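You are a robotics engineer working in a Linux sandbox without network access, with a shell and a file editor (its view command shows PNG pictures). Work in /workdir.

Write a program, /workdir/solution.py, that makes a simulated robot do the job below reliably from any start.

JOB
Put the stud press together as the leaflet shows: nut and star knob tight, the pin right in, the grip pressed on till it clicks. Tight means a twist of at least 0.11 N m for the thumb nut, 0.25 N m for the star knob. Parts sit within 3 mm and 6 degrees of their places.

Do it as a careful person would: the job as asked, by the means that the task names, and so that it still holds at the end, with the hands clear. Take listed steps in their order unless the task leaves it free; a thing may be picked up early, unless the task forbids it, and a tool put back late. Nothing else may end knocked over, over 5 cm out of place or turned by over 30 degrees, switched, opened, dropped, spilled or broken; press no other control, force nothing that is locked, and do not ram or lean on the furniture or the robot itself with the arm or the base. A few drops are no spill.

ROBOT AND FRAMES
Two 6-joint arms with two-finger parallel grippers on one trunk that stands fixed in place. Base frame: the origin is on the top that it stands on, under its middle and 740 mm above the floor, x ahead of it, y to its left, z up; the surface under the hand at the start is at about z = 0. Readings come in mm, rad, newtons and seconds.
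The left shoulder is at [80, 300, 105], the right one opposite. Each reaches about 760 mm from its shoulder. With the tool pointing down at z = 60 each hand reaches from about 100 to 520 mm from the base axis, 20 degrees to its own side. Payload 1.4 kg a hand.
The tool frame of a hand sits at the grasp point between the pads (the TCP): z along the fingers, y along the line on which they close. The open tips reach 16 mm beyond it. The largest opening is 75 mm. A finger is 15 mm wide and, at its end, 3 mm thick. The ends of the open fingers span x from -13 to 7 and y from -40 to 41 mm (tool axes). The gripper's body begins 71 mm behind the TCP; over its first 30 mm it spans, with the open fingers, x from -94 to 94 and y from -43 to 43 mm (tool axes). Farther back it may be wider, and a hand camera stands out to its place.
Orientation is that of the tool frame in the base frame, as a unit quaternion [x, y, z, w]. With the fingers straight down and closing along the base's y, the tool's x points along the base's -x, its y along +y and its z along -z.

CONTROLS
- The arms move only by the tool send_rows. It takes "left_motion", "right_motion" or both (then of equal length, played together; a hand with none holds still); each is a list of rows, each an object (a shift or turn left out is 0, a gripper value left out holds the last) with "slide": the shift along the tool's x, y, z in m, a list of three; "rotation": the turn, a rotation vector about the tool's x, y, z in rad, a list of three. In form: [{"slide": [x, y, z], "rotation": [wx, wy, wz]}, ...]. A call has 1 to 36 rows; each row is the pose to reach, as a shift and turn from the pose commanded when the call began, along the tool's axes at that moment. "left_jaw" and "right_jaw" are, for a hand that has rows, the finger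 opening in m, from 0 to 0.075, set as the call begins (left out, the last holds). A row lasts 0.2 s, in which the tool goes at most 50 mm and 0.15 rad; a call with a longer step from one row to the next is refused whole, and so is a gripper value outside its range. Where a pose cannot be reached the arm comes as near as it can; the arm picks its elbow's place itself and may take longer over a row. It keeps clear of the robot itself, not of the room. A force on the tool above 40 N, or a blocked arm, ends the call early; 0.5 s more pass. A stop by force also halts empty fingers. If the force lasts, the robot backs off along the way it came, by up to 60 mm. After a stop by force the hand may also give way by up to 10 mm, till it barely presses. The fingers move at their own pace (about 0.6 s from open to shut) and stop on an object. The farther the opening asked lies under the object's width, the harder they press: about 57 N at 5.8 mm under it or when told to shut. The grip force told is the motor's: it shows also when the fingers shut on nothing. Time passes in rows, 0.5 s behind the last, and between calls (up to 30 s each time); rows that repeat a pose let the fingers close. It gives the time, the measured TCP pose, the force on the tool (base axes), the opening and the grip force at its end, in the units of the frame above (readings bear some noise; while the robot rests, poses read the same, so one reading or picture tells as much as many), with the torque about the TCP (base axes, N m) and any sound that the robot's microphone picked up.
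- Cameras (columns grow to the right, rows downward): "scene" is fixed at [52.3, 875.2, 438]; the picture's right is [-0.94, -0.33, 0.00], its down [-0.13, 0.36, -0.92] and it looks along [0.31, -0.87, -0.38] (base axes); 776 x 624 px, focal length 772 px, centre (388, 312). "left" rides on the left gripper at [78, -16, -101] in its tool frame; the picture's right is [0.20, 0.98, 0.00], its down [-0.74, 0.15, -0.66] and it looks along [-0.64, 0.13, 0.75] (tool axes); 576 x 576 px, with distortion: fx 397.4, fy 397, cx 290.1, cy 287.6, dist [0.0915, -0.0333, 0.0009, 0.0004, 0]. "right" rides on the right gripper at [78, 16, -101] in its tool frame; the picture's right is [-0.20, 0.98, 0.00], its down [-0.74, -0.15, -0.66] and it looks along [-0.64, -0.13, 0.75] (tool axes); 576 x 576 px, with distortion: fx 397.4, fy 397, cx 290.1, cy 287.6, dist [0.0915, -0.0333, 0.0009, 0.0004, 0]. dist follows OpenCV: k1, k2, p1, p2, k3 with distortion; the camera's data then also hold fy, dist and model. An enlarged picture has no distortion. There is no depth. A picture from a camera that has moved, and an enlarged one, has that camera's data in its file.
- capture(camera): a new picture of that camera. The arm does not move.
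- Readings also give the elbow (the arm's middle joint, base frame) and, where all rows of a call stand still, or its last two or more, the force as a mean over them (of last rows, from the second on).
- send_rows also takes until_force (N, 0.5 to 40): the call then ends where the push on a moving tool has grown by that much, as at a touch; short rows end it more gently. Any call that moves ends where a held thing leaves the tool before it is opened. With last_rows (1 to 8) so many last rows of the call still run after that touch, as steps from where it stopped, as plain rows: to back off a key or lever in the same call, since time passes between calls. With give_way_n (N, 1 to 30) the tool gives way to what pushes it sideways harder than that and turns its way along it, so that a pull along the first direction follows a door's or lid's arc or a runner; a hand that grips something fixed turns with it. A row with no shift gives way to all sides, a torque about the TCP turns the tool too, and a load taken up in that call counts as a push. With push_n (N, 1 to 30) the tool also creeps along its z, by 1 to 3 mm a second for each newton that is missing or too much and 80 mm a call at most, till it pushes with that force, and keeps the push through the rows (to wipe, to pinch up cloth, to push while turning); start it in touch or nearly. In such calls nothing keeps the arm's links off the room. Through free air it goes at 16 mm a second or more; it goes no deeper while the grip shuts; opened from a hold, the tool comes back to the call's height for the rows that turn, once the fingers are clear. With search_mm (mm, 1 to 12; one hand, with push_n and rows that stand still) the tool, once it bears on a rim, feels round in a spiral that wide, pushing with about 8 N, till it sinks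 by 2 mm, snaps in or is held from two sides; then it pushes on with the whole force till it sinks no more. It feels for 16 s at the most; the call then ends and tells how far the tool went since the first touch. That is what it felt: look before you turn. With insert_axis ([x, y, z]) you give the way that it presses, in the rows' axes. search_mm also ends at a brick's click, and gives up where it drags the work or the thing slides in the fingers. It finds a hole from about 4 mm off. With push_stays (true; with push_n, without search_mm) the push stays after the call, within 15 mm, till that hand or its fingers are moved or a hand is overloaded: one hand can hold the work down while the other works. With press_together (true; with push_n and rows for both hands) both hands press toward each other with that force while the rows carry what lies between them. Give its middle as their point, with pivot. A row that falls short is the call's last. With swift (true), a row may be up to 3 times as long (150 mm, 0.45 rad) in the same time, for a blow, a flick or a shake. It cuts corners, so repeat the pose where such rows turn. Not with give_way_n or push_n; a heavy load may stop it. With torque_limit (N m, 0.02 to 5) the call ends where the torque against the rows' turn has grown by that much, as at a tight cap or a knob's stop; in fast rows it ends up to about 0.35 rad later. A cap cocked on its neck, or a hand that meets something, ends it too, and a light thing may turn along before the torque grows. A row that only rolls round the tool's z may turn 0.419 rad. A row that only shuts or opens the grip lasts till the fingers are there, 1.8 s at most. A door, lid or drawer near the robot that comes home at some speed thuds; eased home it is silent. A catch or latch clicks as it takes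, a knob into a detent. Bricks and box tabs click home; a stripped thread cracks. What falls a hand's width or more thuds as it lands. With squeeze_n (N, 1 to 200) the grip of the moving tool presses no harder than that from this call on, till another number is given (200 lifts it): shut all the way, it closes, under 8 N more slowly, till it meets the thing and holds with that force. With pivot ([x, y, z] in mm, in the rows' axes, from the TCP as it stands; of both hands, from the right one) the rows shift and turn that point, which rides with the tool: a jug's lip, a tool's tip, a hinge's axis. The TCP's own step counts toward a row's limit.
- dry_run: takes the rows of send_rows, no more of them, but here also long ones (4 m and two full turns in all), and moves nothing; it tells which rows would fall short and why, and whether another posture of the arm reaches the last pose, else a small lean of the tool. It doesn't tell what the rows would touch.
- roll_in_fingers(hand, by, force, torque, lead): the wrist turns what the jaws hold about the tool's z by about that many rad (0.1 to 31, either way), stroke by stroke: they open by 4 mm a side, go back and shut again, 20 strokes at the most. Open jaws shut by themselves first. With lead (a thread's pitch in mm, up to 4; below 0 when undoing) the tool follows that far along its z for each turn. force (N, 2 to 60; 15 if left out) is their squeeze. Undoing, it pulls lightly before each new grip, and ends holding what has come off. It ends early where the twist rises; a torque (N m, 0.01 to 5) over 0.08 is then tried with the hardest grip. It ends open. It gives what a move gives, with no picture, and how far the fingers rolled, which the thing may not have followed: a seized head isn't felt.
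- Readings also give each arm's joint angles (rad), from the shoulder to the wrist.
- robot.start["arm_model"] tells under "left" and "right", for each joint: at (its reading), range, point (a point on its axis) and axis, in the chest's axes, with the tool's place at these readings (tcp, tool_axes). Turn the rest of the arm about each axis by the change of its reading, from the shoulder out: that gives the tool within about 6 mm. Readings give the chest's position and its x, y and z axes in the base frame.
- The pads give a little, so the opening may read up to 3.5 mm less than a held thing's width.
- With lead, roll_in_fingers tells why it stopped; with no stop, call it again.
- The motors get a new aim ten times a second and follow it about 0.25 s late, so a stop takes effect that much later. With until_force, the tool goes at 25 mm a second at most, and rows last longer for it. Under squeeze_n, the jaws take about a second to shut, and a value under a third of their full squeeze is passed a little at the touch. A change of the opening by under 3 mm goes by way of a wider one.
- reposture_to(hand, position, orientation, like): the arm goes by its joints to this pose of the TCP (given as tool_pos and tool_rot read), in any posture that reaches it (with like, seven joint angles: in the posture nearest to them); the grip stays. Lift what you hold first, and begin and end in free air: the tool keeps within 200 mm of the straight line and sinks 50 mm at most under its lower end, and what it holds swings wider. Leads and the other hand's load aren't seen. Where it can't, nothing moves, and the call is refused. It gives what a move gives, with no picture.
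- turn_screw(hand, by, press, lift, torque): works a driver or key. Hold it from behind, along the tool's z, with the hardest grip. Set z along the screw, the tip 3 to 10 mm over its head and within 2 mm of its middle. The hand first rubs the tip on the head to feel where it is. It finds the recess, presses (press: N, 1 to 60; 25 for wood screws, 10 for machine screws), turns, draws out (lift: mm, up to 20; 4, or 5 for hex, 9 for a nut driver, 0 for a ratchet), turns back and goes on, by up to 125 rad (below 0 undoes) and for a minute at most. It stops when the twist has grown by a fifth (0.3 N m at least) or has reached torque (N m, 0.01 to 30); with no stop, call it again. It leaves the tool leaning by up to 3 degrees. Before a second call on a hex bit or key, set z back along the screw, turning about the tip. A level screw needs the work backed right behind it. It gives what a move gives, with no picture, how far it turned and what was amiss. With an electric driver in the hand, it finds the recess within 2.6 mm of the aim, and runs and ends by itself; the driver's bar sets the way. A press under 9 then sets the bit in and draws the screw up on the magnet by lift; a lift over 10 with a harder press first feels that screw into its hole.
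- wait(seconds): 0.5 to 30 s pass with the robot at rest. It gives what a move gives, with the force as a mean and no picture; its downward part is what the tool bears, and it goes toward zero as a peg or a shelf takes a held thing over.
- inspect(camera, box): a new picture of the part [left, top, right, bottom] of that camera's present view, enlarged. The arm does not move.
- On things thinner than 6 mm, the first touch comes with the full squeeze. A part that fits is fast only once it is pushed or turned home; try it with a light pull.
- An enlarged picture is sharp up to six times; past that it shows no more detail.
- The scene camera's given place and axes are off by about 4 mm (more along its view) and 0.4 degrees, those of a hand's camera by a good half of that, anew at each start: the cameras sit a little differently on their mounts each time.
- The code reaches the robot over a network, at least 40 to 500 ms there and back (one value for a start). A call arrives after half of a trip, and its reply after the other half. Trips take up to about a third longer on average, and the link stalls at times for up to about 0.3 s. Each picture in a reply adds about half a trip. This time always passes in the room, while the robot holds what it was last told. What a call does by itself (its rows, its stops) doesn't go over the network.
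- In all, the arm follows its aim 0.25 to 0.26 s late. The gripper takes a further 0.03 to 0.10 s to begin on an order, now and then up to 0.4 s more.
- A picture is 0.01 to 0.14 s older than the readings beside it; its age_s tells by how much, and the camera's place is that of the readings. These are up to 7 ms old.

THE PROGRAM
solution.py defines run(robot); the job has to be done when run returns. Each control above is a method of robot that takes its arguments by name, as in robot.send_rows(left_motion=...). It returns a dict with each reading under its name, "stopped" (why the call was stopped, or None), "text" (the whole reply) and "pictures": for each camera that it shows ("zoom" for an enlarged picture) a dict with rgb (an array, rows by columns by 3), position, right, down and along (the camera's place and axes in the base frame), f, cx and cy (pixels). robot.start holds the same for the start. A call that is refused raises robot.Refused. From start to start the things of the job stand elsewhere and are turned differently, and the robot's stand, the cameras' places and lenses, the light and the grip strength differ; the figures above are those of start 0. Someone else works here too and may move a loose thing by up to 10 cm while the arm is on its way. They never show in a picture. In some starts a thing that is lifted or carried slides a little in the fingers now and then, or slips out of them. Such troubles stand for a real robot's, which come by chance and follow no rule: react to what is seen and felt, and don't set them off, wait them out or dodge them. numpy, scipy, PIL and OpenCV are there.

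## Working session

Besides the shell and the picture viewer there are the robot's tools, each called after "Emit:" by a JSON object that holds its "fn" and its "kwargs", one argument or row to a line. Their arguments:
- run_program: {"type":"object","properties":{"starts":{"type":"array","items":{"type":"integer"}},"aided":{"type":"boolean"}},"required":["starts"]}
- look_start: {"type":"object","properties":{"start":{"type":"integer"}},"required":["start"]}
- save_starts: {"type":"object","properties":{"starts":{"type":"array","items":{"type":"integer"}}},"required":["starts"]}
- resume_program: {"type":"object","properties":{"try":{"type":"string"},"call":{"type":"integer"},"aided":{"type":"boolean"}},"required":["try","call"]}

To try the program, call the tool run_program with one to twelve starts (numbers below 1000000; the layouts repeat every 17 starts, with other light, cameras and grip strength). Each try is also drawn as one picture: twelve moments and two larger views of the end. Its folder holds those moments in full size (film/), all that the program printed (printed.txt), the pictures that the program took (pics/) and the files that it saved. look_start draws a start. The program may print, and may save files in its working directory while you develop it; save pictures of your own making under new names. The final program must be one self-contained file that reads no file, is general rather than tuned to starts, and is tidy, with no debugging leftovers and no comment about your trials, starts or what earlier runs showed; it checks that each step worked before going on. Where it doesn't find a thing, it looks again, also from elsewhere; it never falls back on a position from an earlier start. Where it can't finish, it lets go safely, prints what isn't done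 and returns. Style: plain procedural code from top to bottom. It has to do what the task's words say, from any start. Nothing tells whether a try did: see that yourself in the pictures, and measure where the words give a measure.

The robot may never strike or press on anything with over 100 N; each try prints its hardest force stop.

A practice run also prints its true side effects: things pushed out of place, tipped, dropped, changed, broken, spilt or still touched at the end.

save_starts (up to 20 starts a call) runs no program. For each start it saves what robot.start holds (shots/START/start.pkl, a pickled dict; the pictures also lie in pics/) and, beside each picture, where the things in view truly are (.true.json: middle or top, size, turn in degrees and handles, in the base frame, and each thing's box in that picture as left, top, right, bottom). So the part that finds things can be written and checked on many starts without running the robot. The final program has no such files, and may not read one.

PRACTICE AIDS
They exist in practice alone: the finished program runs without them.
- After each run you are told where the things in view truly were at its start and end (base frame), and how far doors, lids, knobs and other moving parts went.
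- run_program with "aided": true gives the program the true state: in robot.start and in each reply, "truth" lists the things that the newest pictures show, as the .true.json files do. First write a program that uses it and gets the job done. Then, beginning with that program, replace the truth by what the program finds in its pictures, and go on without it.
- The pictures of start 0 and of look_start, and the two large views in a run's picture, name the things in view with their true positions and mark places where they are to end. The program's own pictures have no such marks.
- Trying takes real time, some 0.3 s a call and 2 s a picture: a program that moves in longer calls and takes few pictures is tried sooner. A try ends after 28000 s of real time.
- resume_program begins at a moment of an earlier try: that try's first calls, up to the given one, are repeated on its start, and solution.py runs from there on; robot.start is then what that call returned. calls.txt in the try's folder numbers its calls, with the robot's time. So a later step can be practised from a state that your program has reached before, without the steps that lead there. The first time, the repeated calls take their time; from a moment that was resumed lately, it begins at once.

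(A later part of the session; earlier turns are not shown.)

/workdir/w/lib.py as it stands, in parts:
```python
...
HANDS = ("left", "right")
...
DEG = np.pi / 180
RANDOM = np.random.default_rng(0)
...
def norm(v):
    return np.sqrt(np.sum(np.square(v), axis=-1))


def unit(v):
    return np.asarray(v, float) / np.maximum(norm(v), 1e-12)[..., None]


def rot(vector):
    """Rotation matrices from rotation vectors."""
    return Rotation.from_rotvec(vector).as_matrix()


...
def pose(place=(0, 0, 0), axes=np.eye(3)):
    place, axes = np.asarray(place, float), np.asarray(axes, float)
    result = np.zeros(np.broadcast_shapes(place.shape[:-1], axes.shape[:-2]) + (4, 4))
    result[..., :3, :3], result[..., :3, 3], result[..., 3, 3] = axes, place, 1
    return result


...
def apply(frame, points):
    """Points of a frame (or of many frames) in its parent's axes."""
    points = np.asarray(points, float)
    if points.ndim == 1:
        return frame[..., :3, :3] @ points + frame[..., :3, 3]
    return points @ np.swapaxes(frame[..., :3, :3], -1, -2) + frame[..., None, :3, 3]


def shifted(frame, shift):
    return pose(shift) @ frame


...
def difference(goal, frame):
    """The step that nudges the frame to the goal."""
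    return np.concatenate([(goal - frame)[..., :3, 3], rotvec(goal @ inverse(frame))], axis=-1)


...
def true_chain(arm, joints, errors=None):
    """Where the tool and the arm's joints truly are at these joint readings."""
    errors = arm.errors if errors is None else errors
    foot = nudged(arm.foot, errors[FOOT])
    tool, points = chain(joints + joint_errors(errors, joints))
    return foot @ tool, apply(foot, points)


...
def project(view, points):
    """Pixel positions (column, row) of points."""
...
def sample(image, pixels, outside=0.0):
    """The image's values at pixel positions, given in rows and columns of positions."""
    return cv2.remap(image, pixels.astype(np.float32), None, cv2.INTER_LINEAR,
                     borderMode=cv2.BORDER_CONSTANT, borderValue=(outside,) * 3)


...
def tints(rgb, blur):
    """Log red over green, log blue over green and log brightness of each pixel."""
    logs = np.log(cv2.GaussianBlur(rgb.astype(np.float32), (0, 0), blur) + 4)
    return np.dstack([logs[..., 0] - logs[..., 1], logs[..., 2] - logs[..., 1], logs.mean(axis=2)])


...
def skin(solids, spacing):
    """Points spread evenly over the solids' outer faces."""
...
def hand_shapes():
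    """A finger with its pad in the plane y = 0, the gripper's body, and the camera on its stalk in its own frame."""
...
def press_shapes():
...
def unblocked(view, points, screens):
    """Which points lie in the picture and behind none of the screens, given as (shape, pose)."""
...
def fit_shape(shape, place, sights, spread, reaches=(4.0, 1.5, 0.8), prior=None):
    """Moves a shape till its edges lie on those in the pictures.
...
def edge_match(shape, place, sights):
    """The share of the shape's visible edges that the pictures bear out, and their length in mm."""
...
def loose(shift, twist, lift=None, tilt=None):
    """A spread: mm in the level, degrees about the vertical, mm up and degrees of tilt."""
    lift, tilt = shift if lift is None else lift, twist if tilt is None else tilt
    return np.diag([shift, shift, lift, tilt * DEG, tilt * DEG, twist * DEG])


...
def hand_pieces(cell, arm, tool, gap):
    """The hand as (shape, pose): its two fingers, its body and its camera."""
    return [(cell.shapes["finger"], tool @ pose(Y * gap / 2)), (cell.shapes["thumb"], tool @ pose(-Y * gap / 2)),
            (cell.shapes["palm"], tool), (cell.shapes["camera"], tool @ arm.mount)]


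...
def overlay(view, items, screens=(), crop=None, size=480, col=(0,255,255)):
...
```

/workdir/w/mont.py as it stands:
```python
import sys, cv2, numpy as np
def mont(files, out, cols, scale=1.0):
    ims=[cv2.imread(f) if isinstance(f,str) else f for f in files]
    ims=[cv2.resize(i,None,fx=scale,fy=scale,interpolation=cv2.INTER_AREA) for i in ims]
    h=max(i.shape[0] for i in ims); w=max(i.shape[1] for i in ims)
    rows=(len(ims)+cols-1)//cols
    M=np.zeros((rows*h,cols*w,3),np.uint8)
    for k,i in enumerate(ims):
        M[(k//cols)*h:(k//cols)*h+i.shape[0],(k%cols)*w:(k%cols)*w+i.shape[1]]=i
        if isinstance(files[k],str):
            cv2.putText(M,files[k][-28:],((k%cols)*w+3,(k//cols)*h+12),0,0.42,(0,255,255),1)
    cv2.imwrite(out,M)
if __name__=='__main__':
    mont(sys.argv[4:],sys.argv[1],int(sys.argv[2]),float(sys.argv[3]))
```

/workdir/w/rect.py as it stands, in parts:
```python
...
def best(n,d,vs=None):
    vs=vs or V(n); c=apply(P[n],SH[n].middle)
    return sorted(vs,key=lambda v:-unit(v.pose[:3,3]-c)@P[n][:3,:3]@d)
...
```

Emit:
{"fn": "run_program", "kwargs": {
  "starts": [0,2,3,4,6,7,8,10,12],
  "aided": true
}}

```text
start 0: the program ran to its end; ended at 181 s after 77 calls; force stops 0; side effects: none; picture: runs/006_start0/film.png
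truly, at the start (base frame, mm): lower die middle [425.0, 359.0, 37.0], turned -81.0 degrees; edge guide middle [337.0, 425.0, 10.0], turned -94.0 degrees; press head middle [447.0, -68.0, 48.0], turned -49.0 degrees; return spring middle [338.0, 317.0, 13.0], turned -55.0 degrees; press ram middle [432.0, 314.0, 58.0], turned -81.0 degrees; press lever middle [257.0, -181.0, 16.0], turned 9.0 degrees; pivot pin middle [469.0, 104.0, 22.0], turned -27.0 degrees; thumb nut middle [336.0, 230.0, 12.0], turned 84.0 degrees; star knob middle [219.0, 165.0, 13.0], turned 68.0 degrees; lever grip middle [312.0, -162.0, 23.0], turned 9.0 degrees; parts block middle [432.0, 314.0, 18.0], turned -81.0 degrees; lever rest middle [283.0, -167.0, 9.0], turned -81.0 degrees; press leaflet middle [630.0, 71.0, 133.0], turned -91.0 degrees
truly, at the end (base frame, mm): lower die middle [425.0, 359.0, 37.0], turned -81.0 degrees; edge guide middle [337.0, 425.0, 10.0], turned -94.0 degrees; press head middle [447.0, -68.0, 48.0], turned -49.0 degrees; return spring middle [338.0, 317.0, 13.0], turned -55.0 degrees; press ram middle [432.0, 314.0, 58.0], turned -81.0 degrees; press lever middle [257.0, -181.0, 16.0], turned 9.0 degrees; pivot pin middle [469.0, 104.0, 22.0], turned -27.0 degrees; thumb nut middle [336.0, 230.0, 12.0], turned 84.0 degrees; star knob middle [219.0, 165.0, 13.0], turned 68.0 degrees; lever grip middle [312.0, -162.0, 23.0], turned 9.0 degrees; lever rest middle [283.0, -167.0, 9.0], turned -81.0 degrees; parts block middle [432.0, 314.0, 18.0], turned -81.0 degrees

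start 2: the program ran to its end; ended at 175 s after 77 calls; force stops 0; side effects: none; picture: runs/006_start2/film.png
truly, at the start (base frame, mm): lower die middle [372.0, 244.0, 37.0], turned -86.0 degrees; edge guide middle [220.0, -93.0, 10.0], turned -110.0 degrees; press head middle [472.0, 44.0, 48.0], turned 105.0 degrees; return spring middle [298.0, 268.0, 13.0], turned 85.0 degrees; press ram middle [375.0, 199.0, 58.0], turned -86.0 degrees; press lever middle [354.0, -252.0, 16.0], turned 29.0 degrees; thumb nut middle [222.0, 75.0, 12.0], turned -35.0 degrees; star knob middle [293.0, -129.0, 13.0], turned 166.0 degrees; lever grip middle [400.0, -217.0, 23.0], turned 29.0 degrees; lever rest middle [374.0, -231.0, 9.0], turned -61.0 degrees; parts block middle [375.0, 199.0, 18.0], turned -86.0 degrees; letter s type middle [375.0, 483.0, 24.0], turned -90.0 degrees; figure four type middle [375.0, 525.0, 24.0], turned 90.0 degrees; type stick middle [375.0, 525.0, 9.0], turned -90.0 degrees; letter l type middle [280.0, 525.0, 24.0], turned -90.0 degrees; type stick middle [280.0, 525.0, 9.0], turned -90.0 degrees
truly, at the end (base frame, mm): lower die middle [372.0, 244.0, 37.0], turned -86.0 degrees; edge guide middle [220.0, -93.0, 10.0], turned -110.0 degrees; press head middle [472.0, 44.0, 48.0], turned 105.0 degrees; return spring middle [298.0, 268.0, 13.0], turned 85.0 degrees; press ram middle [375.0, 199.0, 58.0], turned -86.0 degrees; press lever middle [354.0, -252.0, 16.0], turned 29.0 degrees; pivot pin middle [358.0, 94.0, 29.0], turned 160.0 degrees; thumb nut middle [222.0, 75.0, 12.0], turned -35.0 degrees; star knob middle [293.0, -129.0, 13.0], turned 166.0 degrees; lever grip middle [400.0, -217.0, 23.0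], turned 29.0 degrees; lever rest middle [374.0, -231.0, 9.0], turned -61.0 degrees; parts block middle [375.0, 199.0, 18.0], turned -86.0 degrees; letter l type middle [280.0, 525.0, 24.0], turned -90.0 degrees; letter s type middle [375.0, 483.0, 24.0], turned -90.0 degrees; type stick middle [280.0, 525.0, 9.0], turned -90.0 degrees; figure four type middle [375.0, 525.0, 24.0], turned 90.0 degrees

start 3: the program ran to its end; ended at 174 s after 77 calls; force stops 0; side effects: none; picture: runs/006_start3/film.png
truly, at the start (base frame, mm): lower die middle [299.0, 117.0, 37.0], turned -103.0 degrees; edge guide middle [175.0, 147.0, 10.0], turned -109.0 degrees; press head middle [232.0, -164.0, 48.0], turned 107.0 degrees; return spring middle [341.0, 248.0, 13.0], turned 108.0 degrees; press ram middle [289.0, 74.0, 58.0], turned -103.0 degrees; press lever middle [193.0, -389.0, 16.0], turned 28.0 degrees; pivot pin middle [231.0, 48.0, 6.0], turned 63.0 degrees; thumb nut middle [110.0, -110.0, 12.0], turned -19.0 degrees; star knob middle [175.0, 9.0, 13.0], turned 17.0 degrees; lever grip middle [239.0, -353.0, 23.0], turned 28.0 degrees; letter s type middle [325.0, 383.0, 24.0], turned -90.0 degrees; figure four type middle [325.0, 425.0, 24.0], turned 90.0 degrees; type stick middle [325.0, 425.0, 9.0], turned -90.0 degrees; letter t type middle [325.0, 467.0, 24.0], turned -90.0 degrees; lever rest middle [212.0, -368.0, 9.0], turned -62.0 degrees; type stick middle [230.0, 425.0, 9.0], turned -90.0 degrees
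truly, at the end (base frame, mm): lower die middle [299.0, 117.0, 37.0], turned -103.0 degrees; edge guide middle [175.0, 147.0, 10.0], turned -109.0 degrees; press head middle [232.0, -164.0, 48.0], turned 107.0 degrees; return spring middle [341.0, 248.0, 13.0], turned 108.0 degrees; press ram middle [289.0, 74.0, 58.0], turned -103.0 degrees; press lever middle [193.0, -389.0, 16.0], turned 28.0 degrees; pivot pin middle [231.0, 48.0, 6.0], turned 63.0 degrees; thumb nut middle [110.0, -110.0, 12.0], turned -19.0 degrees; star knob middle [175.0, 9.0, 13.0], turned 17.0 degrees; lever grip middle [239.0, -353.0, 23.0], turned 28.0 degrees; lever rest middle [212.0, -368.0, 9.0], turned -62.0 degrees; type stick middle [230.0, 425.0, 9.0], turned -90.0 degrees; letter z type middle [230.0, 467.0, 24.0], turned -90.0 degrees; type stick middle [325.0, 425.0, 9.0], turned -90.0 degrees; letter t type middle [325.0, 467.0, 24.0], turned -90.0 degrees; parts block middle [289.0, 74.0, 18.0], turned -103.0 degrees

start 4: the program ran to its end; ended at 157 s after 77 calls; force stops 0; side effects: none; picture: runs/006_start4/film.png
truly, at the start (base frame, mm): lower die middle [340.0, 331.0, 37.0], turned -61.0 degrees; edge guide middle [408.0, 103.0, 10.0], turned 109.0 degrees; press head middle [105.0, -29.0, 48.0], turned 69.0 degrees; return spring middle [419.0, -197.0, 13.0], turned -43.0 degrees; press ram middle [361.0, 292.0, 58.0], turned -61.0 degrees; press lever middle [220.0, -130.0, 16.0], turned 2.0 degrees; pivot pin middle [231.0, 51.0, 22.0], turned 173.0 degrees; lever grip middle [277.0, -118.0, 23.0], turned 2.0 degrees; parts block middle [361.0, 292.0, 18.0], turned -61.0 degrees; lever rest middle [247.0, -119.0, 9.0],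 turned -88.0 degrees; letter s type middle [325.0, 533.0, 24.0], turned -90.0 degrees; figure four type middle [325.0, 575.0, 24.0], turned 90.0 degrees; type stick middle [325.0, 575.0, 9.0], turned -90.0 degrees; press leaflet middle [572.0, -39.0, 133.0], turned -90.0 degrees; letter l type middle [230.0, 575.0, 24.0], turned -90.0 degrees; letter t type middle [325.0, 617.0, 24.0], turned -90.0 degrees
truly, at the end (base frame, mm): lower die middle [340.0, 331.0, 37.0], turned -61.0 degrees; edge guide middle [408.0, 103.0, 10.0], turned 109.0 degrees; press head middle [105.0, -29.0, 48.0], turned 69.0 degrees; return spring middle [419.0, -197.0, 13.0], turned -43.0 degrees; press ram middle [361.0, 292.0, 58.0], turned -61.0 degrees; press lever middle [220.0, -130.0, 16.0], turned 2.0 degrees; pivot pin middle [231.0, 51.0, 22.0], turned 173.0 degrees; thumb nut middle [170.0, 229.0, 12.0], turned 118.0 degrees; star knob middle [178.0, 114.0, 13.0], turned -93.0 degrees; lever grip middle [277.0, -118.0, 23.0], turned 2.0 degrees; parts block middle [361.0, 292.0, 18.0], turned -61.0 degrees; lever rest middle [247.0, -119.0, 9.0], turned -88.0 degrees; letter s type middle [325.0, 533.0, 24.0], turned -90.0 degrees; letter l type middle [230.0, 575.0, 24.0], turned -90.0 degrees; type stick middle [230.0, 575.0, 9.0], turned -90.0 degrees; figure four type middle [325.0, 575.0, 24.0], turned 90.0 degrees

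start 6: the program ran to its end; ended at 164 s after 77 calls; force stops 0; side effects: none; picture: runs/006_start6/film.png
truly, at the start (base frame, mm): lower die middle [365.0, 117.0, 37.0], turned -106.0 degrees; press head middle [99.0, -133.0, 48.0], turned -17.0 degrees; return spring middle [200.0, 258.0, 13.0], turned -113.0 degrees; press ram middle [353.0, 74.0, 58.0], turned -106.0 degrees; press lever middle [262.0, -284.0, 16.0], turned 33.0 degrees; pivot pin middle [159.0, -17.0, 22.0], turned -2.0 degrees; thumb nut middle [6.0, 122.0, 12.0], turned 99.0 degrees; star knob middle [95.0, -55.0, 13.0], turned 23.0 degrees; lever grip middle [305.0, -245.0, 23.0], turned 33.0 degrees; lever rest middle [279.0, -261.0, 9.0], turned -57.0 degrees; letter s type middle [275.0, 433.0, 24.0], turned -90.0 degrees; figure four type middle [275.0, 475.0, 24.0], turned 90.0 degrees; type stick middle [275.0, 475.0, 9.0], turned -90.0 degrees; parts block middle [353.0, 74.0, 18.0], turned -106.0 degrees; press leaflet middle [523.0, -71.0, 133.0], turned -91.0 degrees; letter t type middle [275.0, 517.0, 24.0], turned -90.0 degrees
truly, at the end (base frame, mm): lower die middle [365.0, 117.0, 37.0], turned -106.0 degrees; edge guide middle [347.0, -102.0, 10.0], turned -33.0 degrees; press head middle [99.0, -133.0, 48.0], turned -17.0 degrees; return spring middle [200.0, 258.0, 13.0], turned -113.0 degrees; press ram middle [353.0, 74.0, 58.0], turned -106.0 degrees; press lever middle [262.0, -284.0, 16.0], turned 33.0 degrees; pivot pin middle [159.0, -17.0, 22.0], turned -2.0 degrees; thumb nut middle [6.0, 122.0, 12.0], turned 99.0 degrees; star knob middle [95.0, -55.0, 13.0], turned 23.0 degrees; lever grip middle [305.0, -245.0, 23.0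], turned 33.0 degrees; lever rest middle [279.0, -261.0, 9.0], turned -57.0 degrees; letter s type middle [275.0, 433.0, 24.0], turned -90.0 degrees; letter l type middle [180.0, 475.0, 24.0], turned -90.0 degrees; figure four type middle [275.0, 475.0, 24.0], turned 90.0 degrees; type stick middle [180.0, 475.0, 9.0], turned -90.0 degrees; type stick middle [275.0, 475.0, 9.0], turned -90.0 degrees

start 7: the program ran to its end; ended at 160 s after 77 calls; force stops 0; side effects: none; picture: runs/006_start7/film.png
truly, at the start (base frame, mm): lower die middle [298.0, 217.0, 37.0], turned -63.0 degrees; edge guide middle [460.0, 62.0, 10.0], turned -72.0 degrees; press head middle [143.0, -199.0, 48.0], turned 86.0 degrees; return spring middle [427.0, -90.0, 13.0], turned -3.0 degrees; press ram middle [318.0, 177.0, 58.0], turned -63.0 degrees; press lever middle [221.0, -293.0, 16.0], turned -9.0 degrees; pivot pin middle [478.0, -39.0, 22.0], turned 102.0 degrees; thumb nut middle [181.0, 152.0, 12.0], turned 34.0 degrees; star knob middle [198.0, -49.0, 13.0], turned -164.0 degrees; lever grip middle [279.0, -292.0, 23.0], turned -9.0 degrees; letter s type middle [375.0, 433.0, 24.0], turned -90.0 degrees; parts block middle [318.0, 177.0, 18.0], turned -63.0 degrees; lever rest middle [249.0, -288.0, 9.0], turned -99.0 degrees; type stick middle [375.0, 475.0, 9.0], turned -90.0 degrees; type stick middle [280.0, 475.0, 9.0], turned -90.0 degrees; letter z type middle [280.0, 517.0, 24.0], turned -90.0 degrees
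truly, at the end (base frame, mm): lower die middle [298.0, 217.0, 37.0], turned -63.0 degrees; edge guide middle [460.0, 62.0, 10.0], turned -72.0 degrees; press head middle [143.0, -199.0, 48.0], turned 86.0 degrees; return spring middle [427.0, -90.0, 13.0], turned -3.0 degrees; press ram middle [318.0, 177.0, 58.0], turned -63.0 degrees; press lever middle [221.0, -293.0, 16.0], turned -9.0 degrees; pivot pin middle [478.0, -39.0, 22.0], turned 102.0 degrees; thumb nut middle [181.0, 152.0, 12.0], turned 34.0 degrees; star knob middle [198.0, -49.0, 13.0], turned -164.0 degrees; lever grip middle [279.0, -292.0, 23.0], turned -9.0 degrees; lever rest middle [249.0, -288.0, 9.0], turned -99.0 degrees; parts block middle [318.0, 177.0, 18.0], turned -63.0 degrees; letter l type middle [280.0, 475.0, 24.0], turned -90.0 degrees; type stick middle [280.0, 475.0, 9.0], turned -90.0 degrees; type stick middle [375.0, 475.0, 9.0], turned -90.0 degrees

start 8: the program ran to its end; ended at 172 s after 77 calls; force stops 0; side effects: none; picture: runs/006_start8/film.png
truly, at the start (base frame, mm): lower die middle [425.0, 276.0, 37.0], turned -95.0 degrees; edge guide middle [472.0, 387.0, 10.0], turned -152.0 degrees; press head middle [333.0, -248.0, 48.0], turned 143.0 degrees; return spring middle [228.0, 34.0, 13.0], turned 40.0 degrees; press ram middle [421.0, 231.0, 58.0], turned -95.0 degrees; press lever middle [121.0, -113.0, 16.0], turned 14.0 degrees; pivot pin middle [388.0, 194.0, 28.0], turned -106.0 degrees; thumb nut middle [175.0, 258.0, 12.0], turned -51.0 degrees; star knob middle [190.0, 133.0, 13.0], turned 161.0 degrees; lever grip middle [174.0, -90.0, 23.0], turned 14.0 degrees; parts block middle [421.0, 231.0, 18.0], turned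 -95.0 degrees; press leaflet middle [577.0, 116.0, 133.0], turned -92.0 degrees; lever rest middle [145.0, -97.0, 9.0], turned -76.0 degrees; figure four type middle [325.0, 625.0, 24.0], turned 90.0 degrees; type stick middle [325.0, 625.0, 9.0], turned -90.0 degrees; letter l type middle [230.0, 625.0, 24.0], turned -90.0 degrees
truly, at the end (base frame, mm): lower die middle [425.0, 276.0, 37.0], turned -95.0 degrees; edge guide middle [472.0, 387.0, 10.0], turned -152.0 degrees; press head middle [333.0, -248.0, 48.0], turned 143.0 degrees; return spring middle [228.0, 34.0, 13.0], turned 40.0 degrees; press ram middle [421.0, 231.0, 58.0], turned -95.0 degrees; press lever middle [121.0, -113.0, 16.0], turned 14.0 degrees; pivot pin middle [388.0, 194.0, 28.0], turned -106.0 degrees; thumb nut middle [175.0, 258.0, 12.0], turned -51.0 degrees; star knob middle [190.0, 133.0, 13.0], turned 161.0 degrees; lever grip middle [174.0, -90.0, 23.0], turned 14.0 degrees; parts block middle [421.0, 231.0, 18.0], turned -95.0 degrees; lever rest middle [145.0, -97.0, 9.0], turned -76.0 degrees; type stick middle [230.0, 625.0, 9.0], turned -90.0 degrees; type stick middle [325.0, 625.0, 9.0], turned -90.0 degrees; press leaflet middle [577.0, 116.0, 133.0], turned -92.0 degrees; letter t type middle [325.0, 667.0, 24.0], turned -90.0 degrees

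start 10: the program ran to its end; ended at 161 s after 77 calls; force stops 0; side effects: none; picture: runs/006_start10/film.png
truly, at the start (base frame, mm): lower die middle [320.0, 197.0, 37.0], turned -90.0 degrees; edge guide middle [230.0, 235.0, 10.0], turned -60.0 degrees; press head middle [394.0, -39.0, 48.0], turned -96.0 degrees; return spring middle [341.0, -185.0, 13.0], turned 162.0 degrees; press ram middle [320.0, 152.0, 58.0], turned -90.0 degrees; press lever middle [190.0, -269.0, 16.0], turned -2.0 degrees; pivot pin middle [455.0, 203.0, 22.0], turned -83.0 degrees; thumb nut middle [106.0, -16.0, 12.0], turned 100.0 degrees; star knob middle [190.0, -41.0, 13.0], turned -98.0 degrees; lever grip middle [247.0, -261.0, 23.0], turned -2.0 degrees; parts block middle [320.0, 152.0, 18.0], turned -90.0 degrees; lever rest middle [217.0, -260.0, 9.0], turned -92.0 degrees; type stick middle [325.0, 475.0, 9.0], turned -90.0 degrees; press leaflet middle [567.0, -132.0, 133.0], turned -86.0 degrees; letter l type middle [230.0, 475.0, 24.0], turned -90.0 degrees; type stick middle [230.0, 475.0, 9.0], turned -90.0 degrees
truly, at the end (base frame, mm): lower die middle [320.0, 197.0, 37.0], turned -90.0 degrees; edge guide middle [230.0, 235.0, 10.0], turned -60.0 degrees; press head middle [394.0, -39.0, 48.0], turned -96.0 degrees; return spring middle [341.0, -185.0, 13.0], turned 162.0 degrees; press ram middle [320.0, 152.0, 58.0], turned -90.0 degrees; press lever middle [190.0, -269.0, 16.0], turned -2.0 degrees; pivot pin middle [455.0, 203.0, 22.0], turned -83.0 degrees; thumb nut middle [106.0, -16.0, 12.0], turned 100.0 degrees; star knob middle [190.0, -41.0, 13.0], turned -98.0 degrees; lever grip middle [247.0, -261.0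, 23.0], turned -2.0 degrees; lever rest middle [217.0, -260.0, 9.0], turned -92.0 degrees; letter l type middle [230.0, 475.0, 24.0], turned -90.0 degrees; parts block middle [320.0, 152.0, 18.0], turned -90.0 degrees; type stick middle [230.0, 475.0, 9.0], turned -90.0 degrees; type stick middle [325.0, 475.0, 9.0], turned -90.0 degrees; press leaflet middle [567.0, -132.0, 133.0], turned -86.0 degrees

start 12: the program ran to its end; ended at 169 s after 77 calls; force stops 0; side effects: none; picture: runs/006_start12/film.png
truly, at the start (base frame, mm): lower die middle [286.0, 119.0, 37.0], turned -63.0 degrees; edge guide middle [448.0, 52.0, 10.0], turned 31.0 degrees; press head middle [437.0, -218.0, 48.0], turned 159.0 degrees; return spring middle [334.0, -283.0, 13.0], turned -42.0 degrees; press ram middle [306.0, 79.0, 58.0], turned -63.0 degrees; press lever middle [217.0, -329.0, 16.0], turned 36.0 degrees; pivot pin middle [326.0, 39.0, 28.0], turned -63.0 degrees; thumb nut middle [106.0, -73.0, 12.0], turned -53.0 degrees; star knob middle [260.0, -111.0, 13.0], turned 151.0 degrees; lever grip middle [257.0, -287.0, 23.0], turned 36.0 degrees; letter s type middle [375.0, 383.0, 24.0], turned -90.0 degrees; figure four type middle [375.0, 425.0, 24.0], turned 90.0 degrees; type stick middle [375.0, 425.0, 9.0], turned -90.0 degrees; letter l type middle [280.0, 425.0, 24.0], turned -90.0 degrees; lever rest middle [233.0, -305.0, 9.0], turned -54.0 degrees; type stick middle [280.0, 425.0, 9.0], turned -90.0 degrees
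truly, at the end (base frame, mm): lower die middle [286.0, 119.0, 37.0], turned -63.0 degrees; edge guide middle [448.0, 52.0, 10.0], turned 31.0 degrees; press head middle [437.0, -218.0, 48.0], turned 159.0 degrees; return spring middle [334.0, -283.0, 13.0], turned -42.0 degrees; press ram middle [306.0, 79.0, 58.0], turned -63.0 degrees; press lever middle [217.0, -329.0, 16.0], turned 36.0 degrees; pivot pin middle [326.0, 39.0, 28.0], turned -63.0 degrees; thumb nut middle [106.0, -73.0, 12.0], turned -53.0 degrees; star knob middle [260.0, -111.0, 13.0], turned 151.0 degrees; lever grip middle [257.0, -287.0, 23.0], turned 36.0 degrees; lever rest middle [233.0, -305.0, 9.0], turned -54.0 degrees; type stick middle [280.0, 425.0, 9.0], turned -90.0 degrees; letter s type middle [375.0, 383.0, 24.0], turned -90.0 degrees; figure four type middle [375.0, 425.0, 24.0], turned 90.0 degrees; type stick middle [375.0, 425.0, 9.0], turned -90.0 degrees; letter t type middle [375.0, 467.0, 24.0], turned -90.0 degrees
```

```bash
cd /workdir/w && for s in 0 2 3 4 6 7 8 10 12; do tail -2 ../runs/006_start$s/log.txt | tr '\n' ' '; grep -c short ../runs/006_start$s/log.txt; done; head -8 ../runs/006_start0/log.txt; cat > s1.py <<'E'
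from lib import *
import pickle,glob,time,sys
from mont import mont
NAMES={'die':'lower die','guide':'edge guide','nut':'thumb nut','head':'press head','knob':'star knob','spring':'return spring','ram':'press ram','lever':'press lever','pin':'pivot pin','grip':'lever grip','block':'parts block','rest':'lever rest'}
def load(s): return pickle.load(open(sorted(glob.glob(f'/workdir/runs/*_start{s}/survey.pkl'))[-1],'rb'))
if __name__=='__main__':
    ims=[];z=[]
    for s in (0,2,3,4,6,7,8,10,12):
        cell,views,sv,truth=load(s); cell.shapes=hand_shapes() if s==0 else shp; shp=cell.shapes
        y,x=np.meshgrid(np.arange(560,-500,-1.7),np.arange(640,-80,-1.7)); G=np.dstack([x,y,0*x+10]); best=np.full(x.shape,-1.);im=np.zeros(x.shape+(3,),np.uint8)
        for v in views:
            px=project(v,G); d=unit(v.pose[:3,3]-G)[...,2]; ok=(px>0).all(2)&(px[...,0]<575)&(px[...,1]<np.minimum(215+abs(px[...,0]-288)*1.1,400))&((G-v.pose[:3,3])@v.pose[:3,2]>0)
            k=ok&(d>best); best[k]=d[k]; im[k]=sample(v.rgb,px)[k][:,::-1]
        cv2.putText(im,str(s),(5,20),0,.7,(0,255,255),2); ims.append(im)
        if s in (2,8):
            c=np.array(truth['pivot pin']['centre']); print(truth['pivot pin'])
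            vs=[v for v in views if (project(v,c)>20).all() and (project(v,c)<[556,260]).all()]; vs.sort(key=lambda v:norm(v.pose[:3,3]-c))
            z+=[overlay(v,[],crop=c+45*np.r_[np.eye(3),-np.eye(3)],size=300) for v in vs[:6]]
    mont(ims,'m.png',3); mont(z,'m2.png',6)
E
python3 s1.py
```

```text
[128] calib 6782 0.16 0.98 0.77 2.40 43 [128] True 1
[119] calib 6794 0.10 0.99 0.70 2.72 21 [119] True 0
[120] calib 5673 0.10 0.99 0.59 2.54 43 [120] True 0
[116] calib 6190 0.11 1.00 0.74 2.56 21 [116] True 0
[105] calib 5472 0.12 0.98 0.64 2.55 21 [105] True 0
[118] calib 6680 0.10 0.99 0.75 2.81 35 [118] True 0
[113] calib 6354 0.14 0.93 0.84 2.72 43 [113] True 0
[113] calib 5748 0.17 1.00 0.56 2.56 21 [113] True 0
[117] calib 6611 0.13 1.00 0.68 2.58 21 [117] True 0
[4] left [-0.83 -0.06 -0.01 -0.28 -0.61 -0.65] [-0.21 -0.07  0.1  -0.12  0.   -0.19]
[7] left [-0.35 -0.39  0.23 -0.01  0.03 -0.26] [-0.11 -0.05 -0.03  0.08  0.1  -0.08]
[9] left [ 0.06  0.03 -0.18 -0.2   0.22 -0.26] [-0.12 -0.05  0.03 -0.07  0.16 -0.12]
[12] left [ 0.14 -0.23 -0.07  0.38 -0.3   0.13] [-0.04  0.07 -0.19  0.17  0.1   0.03]
[14] left [-0.11 -0.03  0.13 -0.43  0.18 -0.49] [ 0.01  0.03 -0.06  0.11  0.03  0.13]
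[16] left [-0.23 -0.19  0.11 -0.04 -0.32  0.04] [-0.02  0.06 -0.1   0.1  -0.02  0.06]
[18] left [ 0.52  0.17  0.08 -0.13  0.24  0.42] [ 0.01  0.05 -0.03  0.01  0.02  0.03]
[21] left [-0.2   0.04 -0.05 -0.11  0.23  0.23] [-0.11 -0.01  0.04 -0.04  0.05 -0.16]
{'name': 'pivot pin', 'centre': [358.0, 94.0, 29.0], 'size': [15.0, 15.0, 43.0], 'yaw': 160.0, 'tilt': 0, 'foot_top_z': [7.0, 50.0]}
{'name': 'pivot pin', 'centre': [388.0, 194.0, 28.0], 'size': [15.0, 15.0, 43.0], 'yaw': -106.0, 'tilt': 0, 'foot_top_z': [6.0, 49.0]}
```

View /workdir/w/m.png

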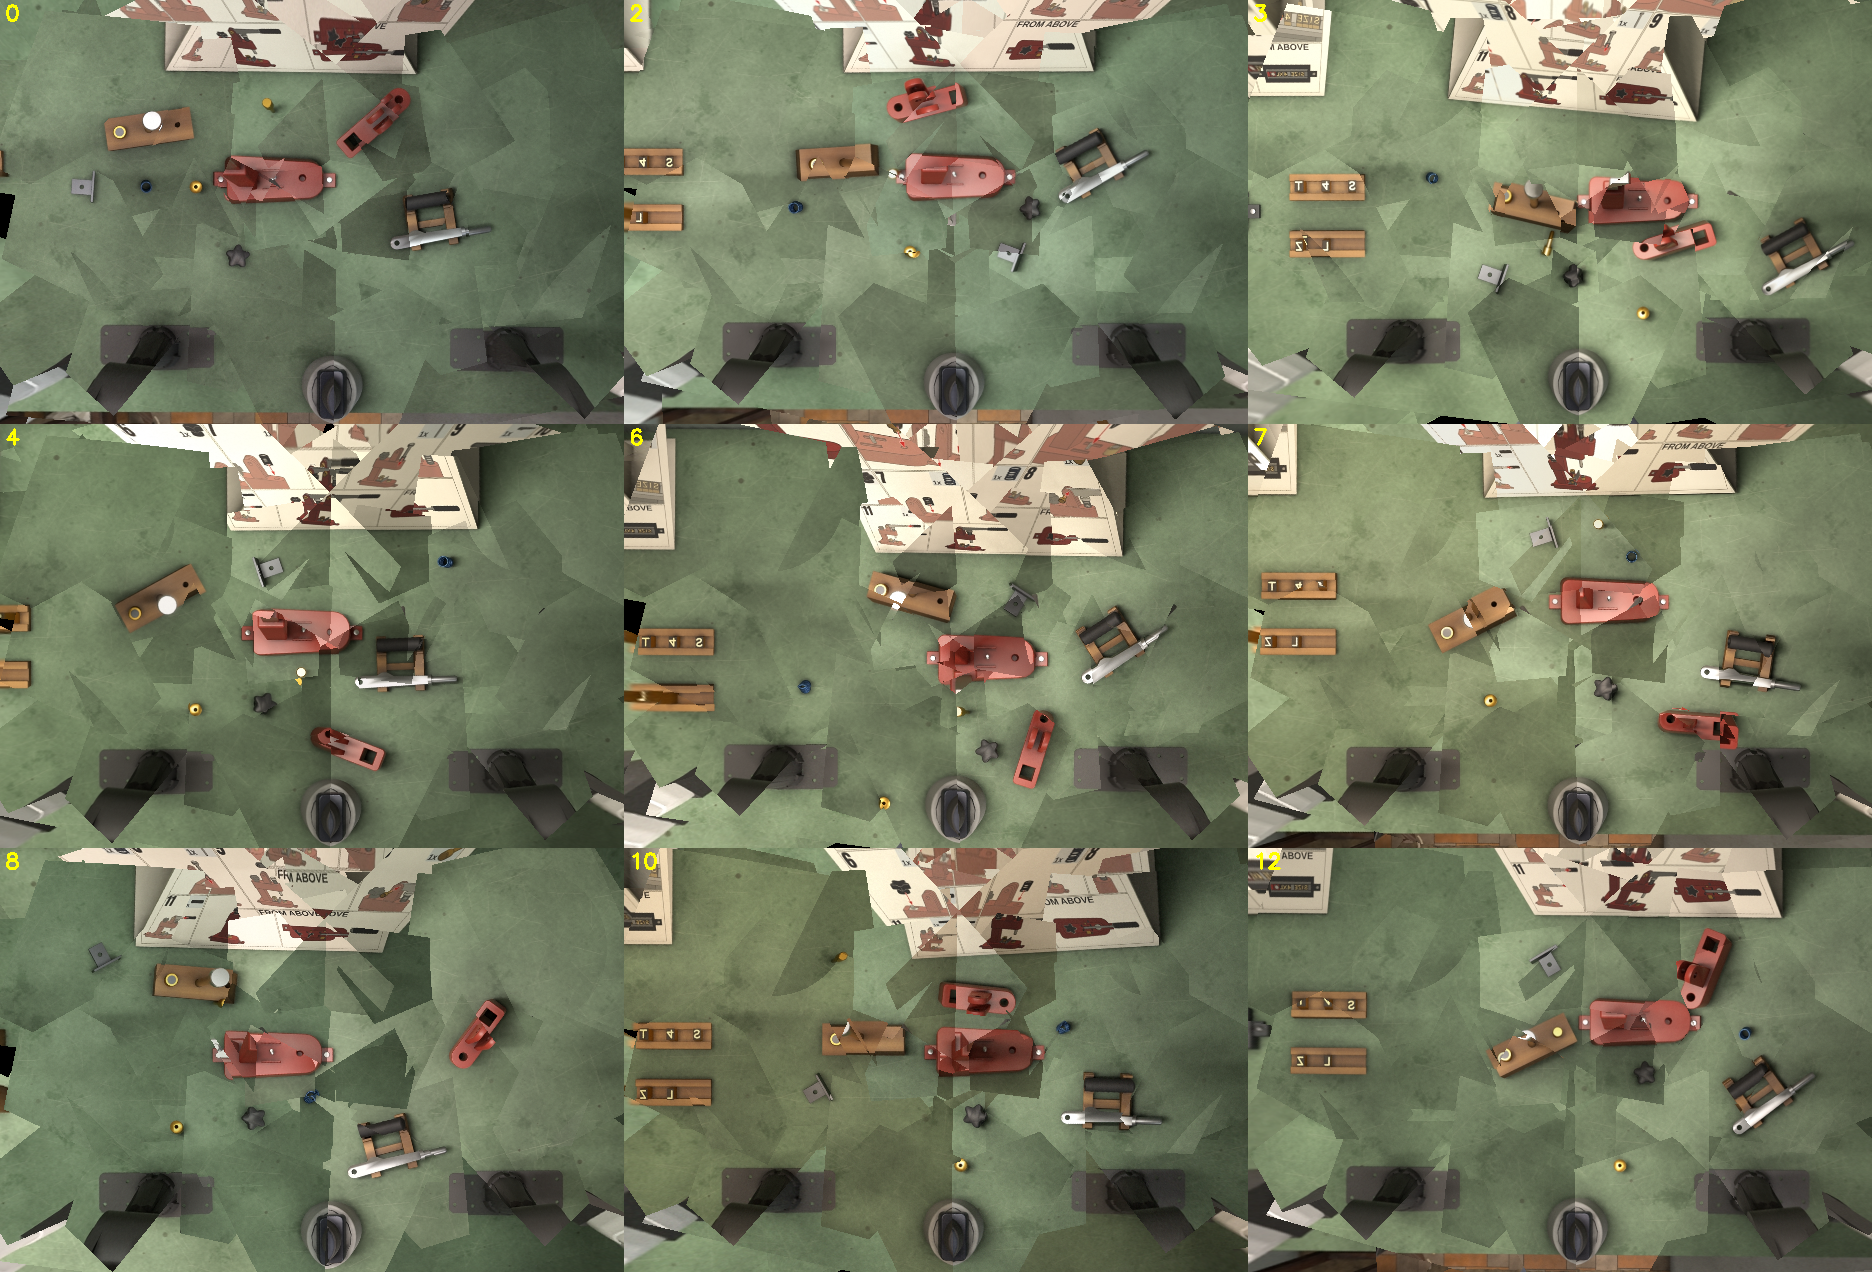

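View /workdir/w/m2.png

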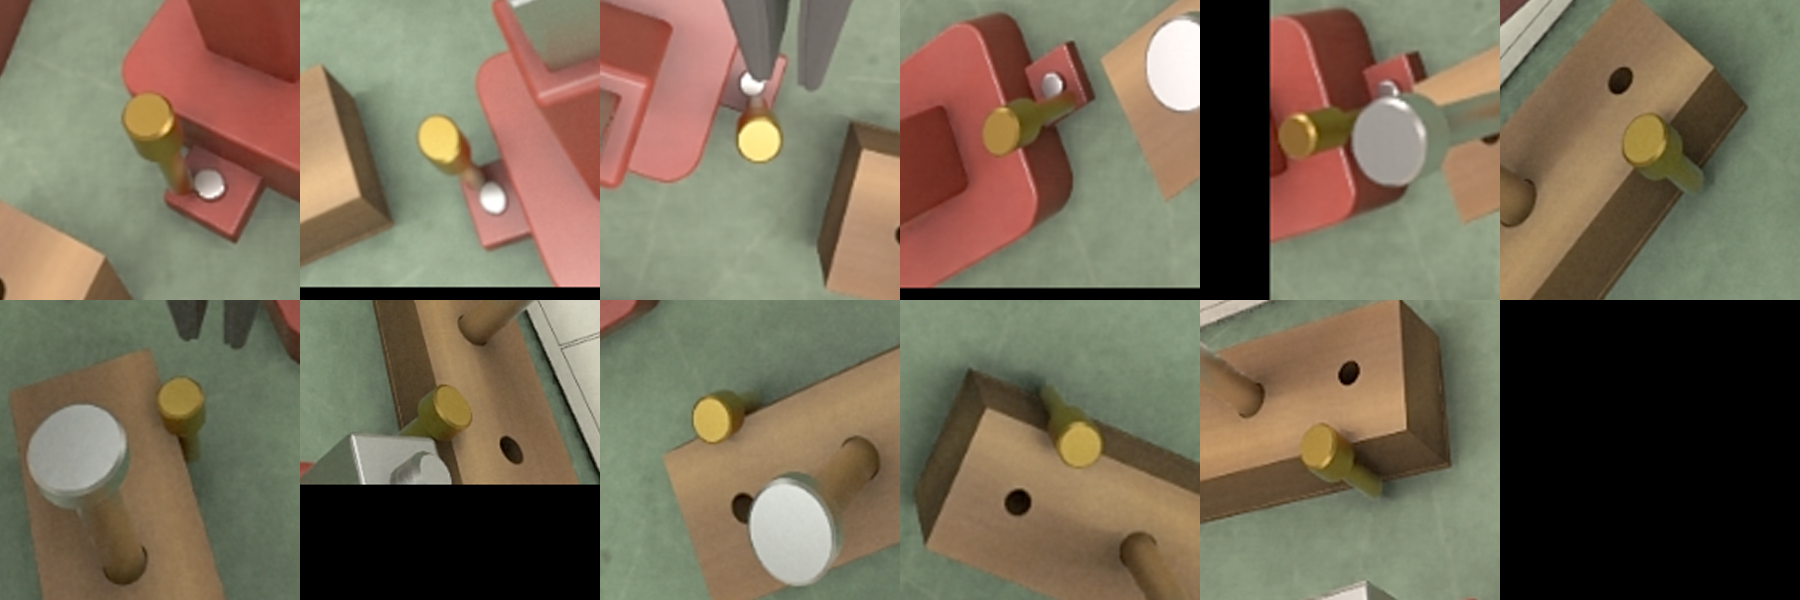

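```bash
cd /workdir/w && grep short ../runs/006_start0/log.txt | cut -c1-400; cat > s2.py <<'E'
from s1 import *
SH={**hand_shapes(),**press_shapes()}; pickle.dump(SH,open('SH.pkl','wb'))
def truepose(n,t):
    R=rot(Z*t['yaw']*DEG)
    if n=='lever': R=R@np.array([-Y,Z,-X]).T
    elif n=='grip': R=R@rot(X*np.pi/2)
    return pose(np.array(t['centre'])-R@SH[n].bounds.mean(0),R)
GT={};COL={};E=[]
for s in (0,2,3,4,6,7,8,10,12):
    cell,views,sv,truth=load(s); cell.shapes=SH; E+=[a.errors for a in cell.arms.values()]
    for v in views: a=cell.arms[v.camera]; v.screens=hand_pieces(cell,a,true_chain(a,v.joints)[0],v.gap)[:3]
    def S(n,T):
        c=apply(T,SH[n].middle); vs=[v for v in views if unblocked(v,c[None],v.screens)[0]]; vs.sort(key=lambda v:norm(v.pose[:3,3]-c)); return [(v,v.screens) for v in vs[:7]]
    T={n:truepose(n,truth[m]) for n,m in NAMES.items()}
    best=max(((edge_match(SH['head'],F:=fit_shape(SH['head'],shifted(T['head'],[x,y,0]),S('head',T['head']),loose(10,2,.2,.1),(8,4,1.5)),S('head',T['head']))[0],x,y,F) for x in (-8,8) for y in (-8,8)))
    off=difference(best[3],T['head'])[:3]; out=[]; GT[s]={}
    for n in T:
        if n=='pin' and s==3: GT[s][n]=shifted(T[n],off); continue
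        F=fit_shape(SH[n],shifted(T[n],off),S(n,T[n]),loose(4,3,.3,.2),(4,3,1.5,.8)); GT[s][n]=F; out.append(f'{n} {edge_match(SH[n],F,S(n,F))[0]:.2f}/{len(S(n,F))}')
    print(s,off,*out)
    for n,F in GT[s].items():
        if n=='pin' and s==3: continue
        for v,scr in S(n,F):
            p=apply(F,SH[n].skin[::7]); p=p[unblocked(v,p,scr+[(SH[k],G) for k,G in GT[s].items()])]
            if len(p): COL.setdefault(n,[]).append(sample(tints(v.rgb,.8),project(v,p)[None])[0]-np.r_[cell.bench[v.camera],0])
    for v in views:
        p=np.c_[RANDOM.uniform(130,420,300),RANDOM.uniform(-400,350,300),np.zeros(300)]; p=p[(abs(p[:,1])>130)]; p=p[unblocked(v,p,v.screens+[(SH[k],G) for k,G in GT[s].items()])]
        if len(p): COL.setdefault('bench',[]).append(sample(tints(v.rgb,.8),project(v,p)[None])[0]-np.r_[cell.bench[v.camera],0])
    print('   ',cell.bench,[np.median([tints(v.rgb,2)[420,200,:2] for v in views if v.camera==h],axis=0)-cell.bench[h] for h in HANDS])
pickle.dump(GT,open('GT.pkl','wb'))
E=np.array(E); k=np.ones(22)/DEG; k[:3]=1;k[12:15]=1; print(E.mean(0)*k); print(E.std(0)*k)
ims=[]
for n,c in COL.items():
    c=np.concatenate(c); h=np.histogram2d(c[:,1],c[:,0],bins=150,range=[(-2,1),(-1,2)])[0]; h=cv2.resize((np.log1p(h)/np.log1p(h.max())*255).astype(np.uint8),(360,360),interpolation=0); h=cv2.applyColorMap(h,cv2.COLORMAP_INFERNO)
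    for g in range(0,360,60): h[g,::3]=150;h[::3,g]=150
    h[240]=255;h[:,120]=255
    cv2.putText(h,n+' '+str(np.percentile(c[:,2],[10,50,90])),(5,20),0,.55,(255,255,255),1); ims.append(h)
mont(ims,'m.png',5)
E
time python3 s2.py
```

```text
right hand out of reach, approached as far as the arm can: row 9 (row 9: joint 4 at its end (1 is at the shoulder); short by 11.0 mm and 0.017 rad)
0 [-14.78  -5.71   0.34] die 0.42/7 guide 0.63/7 nut 0.52/7 head 0.74/7 knob 0.59/7 spring 0.51/7 ram 0.51/7 lever 0.51/7 pin 0.60/7 grip 0.50/7 block 0.77/7 rest 0.42/7
    {'left': array([-0.11, -0.22], dtype=float32), 'right': array([-0.14, -0.22], dtype=float32)} [array([0.16, 0.17], dtype=float32), array([0.16, 0.16], dtype=float32)]
2 [-8.72 -1.05  0.16] die 0.46/7 guide 0.67/7 nut 0.53/7 head 0.71/7 knob 0.52/7 spring 0.55/7 ram 0.54/7 lever 0.57/7 pin 0.57/7 grip 0.57/7 block 0.74/7 rest 0.47/7
    {'left': array([-0.1 , -0.23], dtype=float32), 'right': array([-0.14, -0.23], dtype=float32)} [array([0.16, 0.17], dtype=float32), array([0.16, 0.15], dtype=float32)]
3 [-4.51 10.24  0.31] die 0.24/7 guide 0.37/7 nut 0.19/7 head 0.39/7 knob 0.15/7 spring 0.25/7 ram 0.13/7 lever 0.39/7 grip 0.53/7 block 0.56/7 rest 0.23/7
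    {'left': array([-0.11, -0.27], dtype=float32), 'right': array([-0.11, -0.27], dtype=float32)} [array([0.15, 0.16], dtype=float32), array([0.15, 0.16], dtype=float32)]
4 [-9.74  9.37  0.33] die 0.17/7 guide 0.20/7 nut 0.16/7 head 0.39/7 knob 0.24/7 spring 0.16/7 ram 0.25/7 lever 0.54/7 pin 0.14/7 grip 0.50/7 block 0.25/7 rest 0.14/7
    {'left': array([-0.13, -0.29], dtype=float32), 'right': array([-0.12, -0.26], dtype=float32)} [array([0.16, 0.15], dtype=float32), array([0.16, 0.16], dtype=float32)]
6 [-7.79 -3.73  0.42] die 0.41/7 guide 0.59/7 nut 0.62/7 head 0.72/7 knob 0.57/7 spring 0.48/7 ram 0.53/7 lever 0.55/7 pin 0.61/7 grip 0.58/7 block 0.77/7 rest 0.46/7
    {'left': array([-0.1 , -0.27], dtype=float32), 'right': array([-0.1 , -0.27], dtype=float32)} [array([0.16, 0.16], dtype=float32), array([0.16, 0.16], dtype=float32)]
7 [-11.7   -0.76   0.42] die 0.48/7 guide 0.67/7 nut 0.54/7 head 0.69/7 knob 0.61/7 spring 0.52/7 ram 0.62/7 lever 0.65/7 pin 0.62/7 grip 0.56/7 block 0.77/7 rest 0.53/7
    {'left': array([-0.07, -0.31], dtype=float32), 'right': array([-0.08, -0.27], dtype=float32)} [array([0.16, 0.18], dtype=float32), array([0.15, 0.17], dtype=float32)]
8 [-8.63 -0.79  0.09] die 0.43/7 guide 0.73/7 nut 0.60/7 head 0.73/7 knob 0.59/7 spring 0.49/7 ram 0.53/7 lever 0.56/7 pin 0.56/7 grip 0.64/7 block 0.76/7 rest 0.51/7
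    {'left': array([-0.16, -0.26], dtype=float32), 'right': array([-0.1 , -0.24], dtype=float32)} [array([0.16, 0.16], dtype=float32), array([0.16, 0.15], dtype=float32)]
10 [-5.37 -0.62  0.3 ] die 0.42/7 guide 0.61/7 nut 0.43/7 head 0.75/7 knob 0.57/7 spring 0.49/7 ram 0.60/7 lever 0.56/7 pin 0.60/7 grip 0.56/7 block 0.72/7 rest 0.51/7
    {'left': array([-0.07, -0.32], dtype=float32), 'right': array([-0.12, -0.26], dtype=float32)} [array([0.15, 0.16], dtype=float32), array([0.16, 0.17], dtype=float32)]
12 [-7.41 -4.02  0.36] die 0.44/7 guide 0.65/7 nut 0.48/7 head 0.64/7 knob 0.52/7 spring 0.46/7 ram 0.56/7 lever 0.49/7 pin 0.51/7 grip 0.64/7 block 0.70/7 rest 0.49/7
    {'left': array([-0.12, -0.27], dtype=float32), 'right': array([-0.1 , -0.25], dtype=float32)} [array([0.16, 0.17], dtype=float32), array([0.16, 0.16], dtype=float32)]
[ 0.   -0.   -1.8   0.05 -0.99 -0.01 -0.    0.21 -0.27  1.6   0.53 -0.11 -0.41  0.1   0.7  -0.02  0.03 -0.    0.05  0.07  0.23  0.87]
[3.66 2.03 1.4  0.15 0.28 0.23 0.08 0.27 0.27 1.55 1.34 2.62 1.5  1.7  2.14 0.17 0.15 0.06 0.01 0.01 0.03 0.04]
real	0m55.819s
user	0m56.316s
sys	0m0.658s
```

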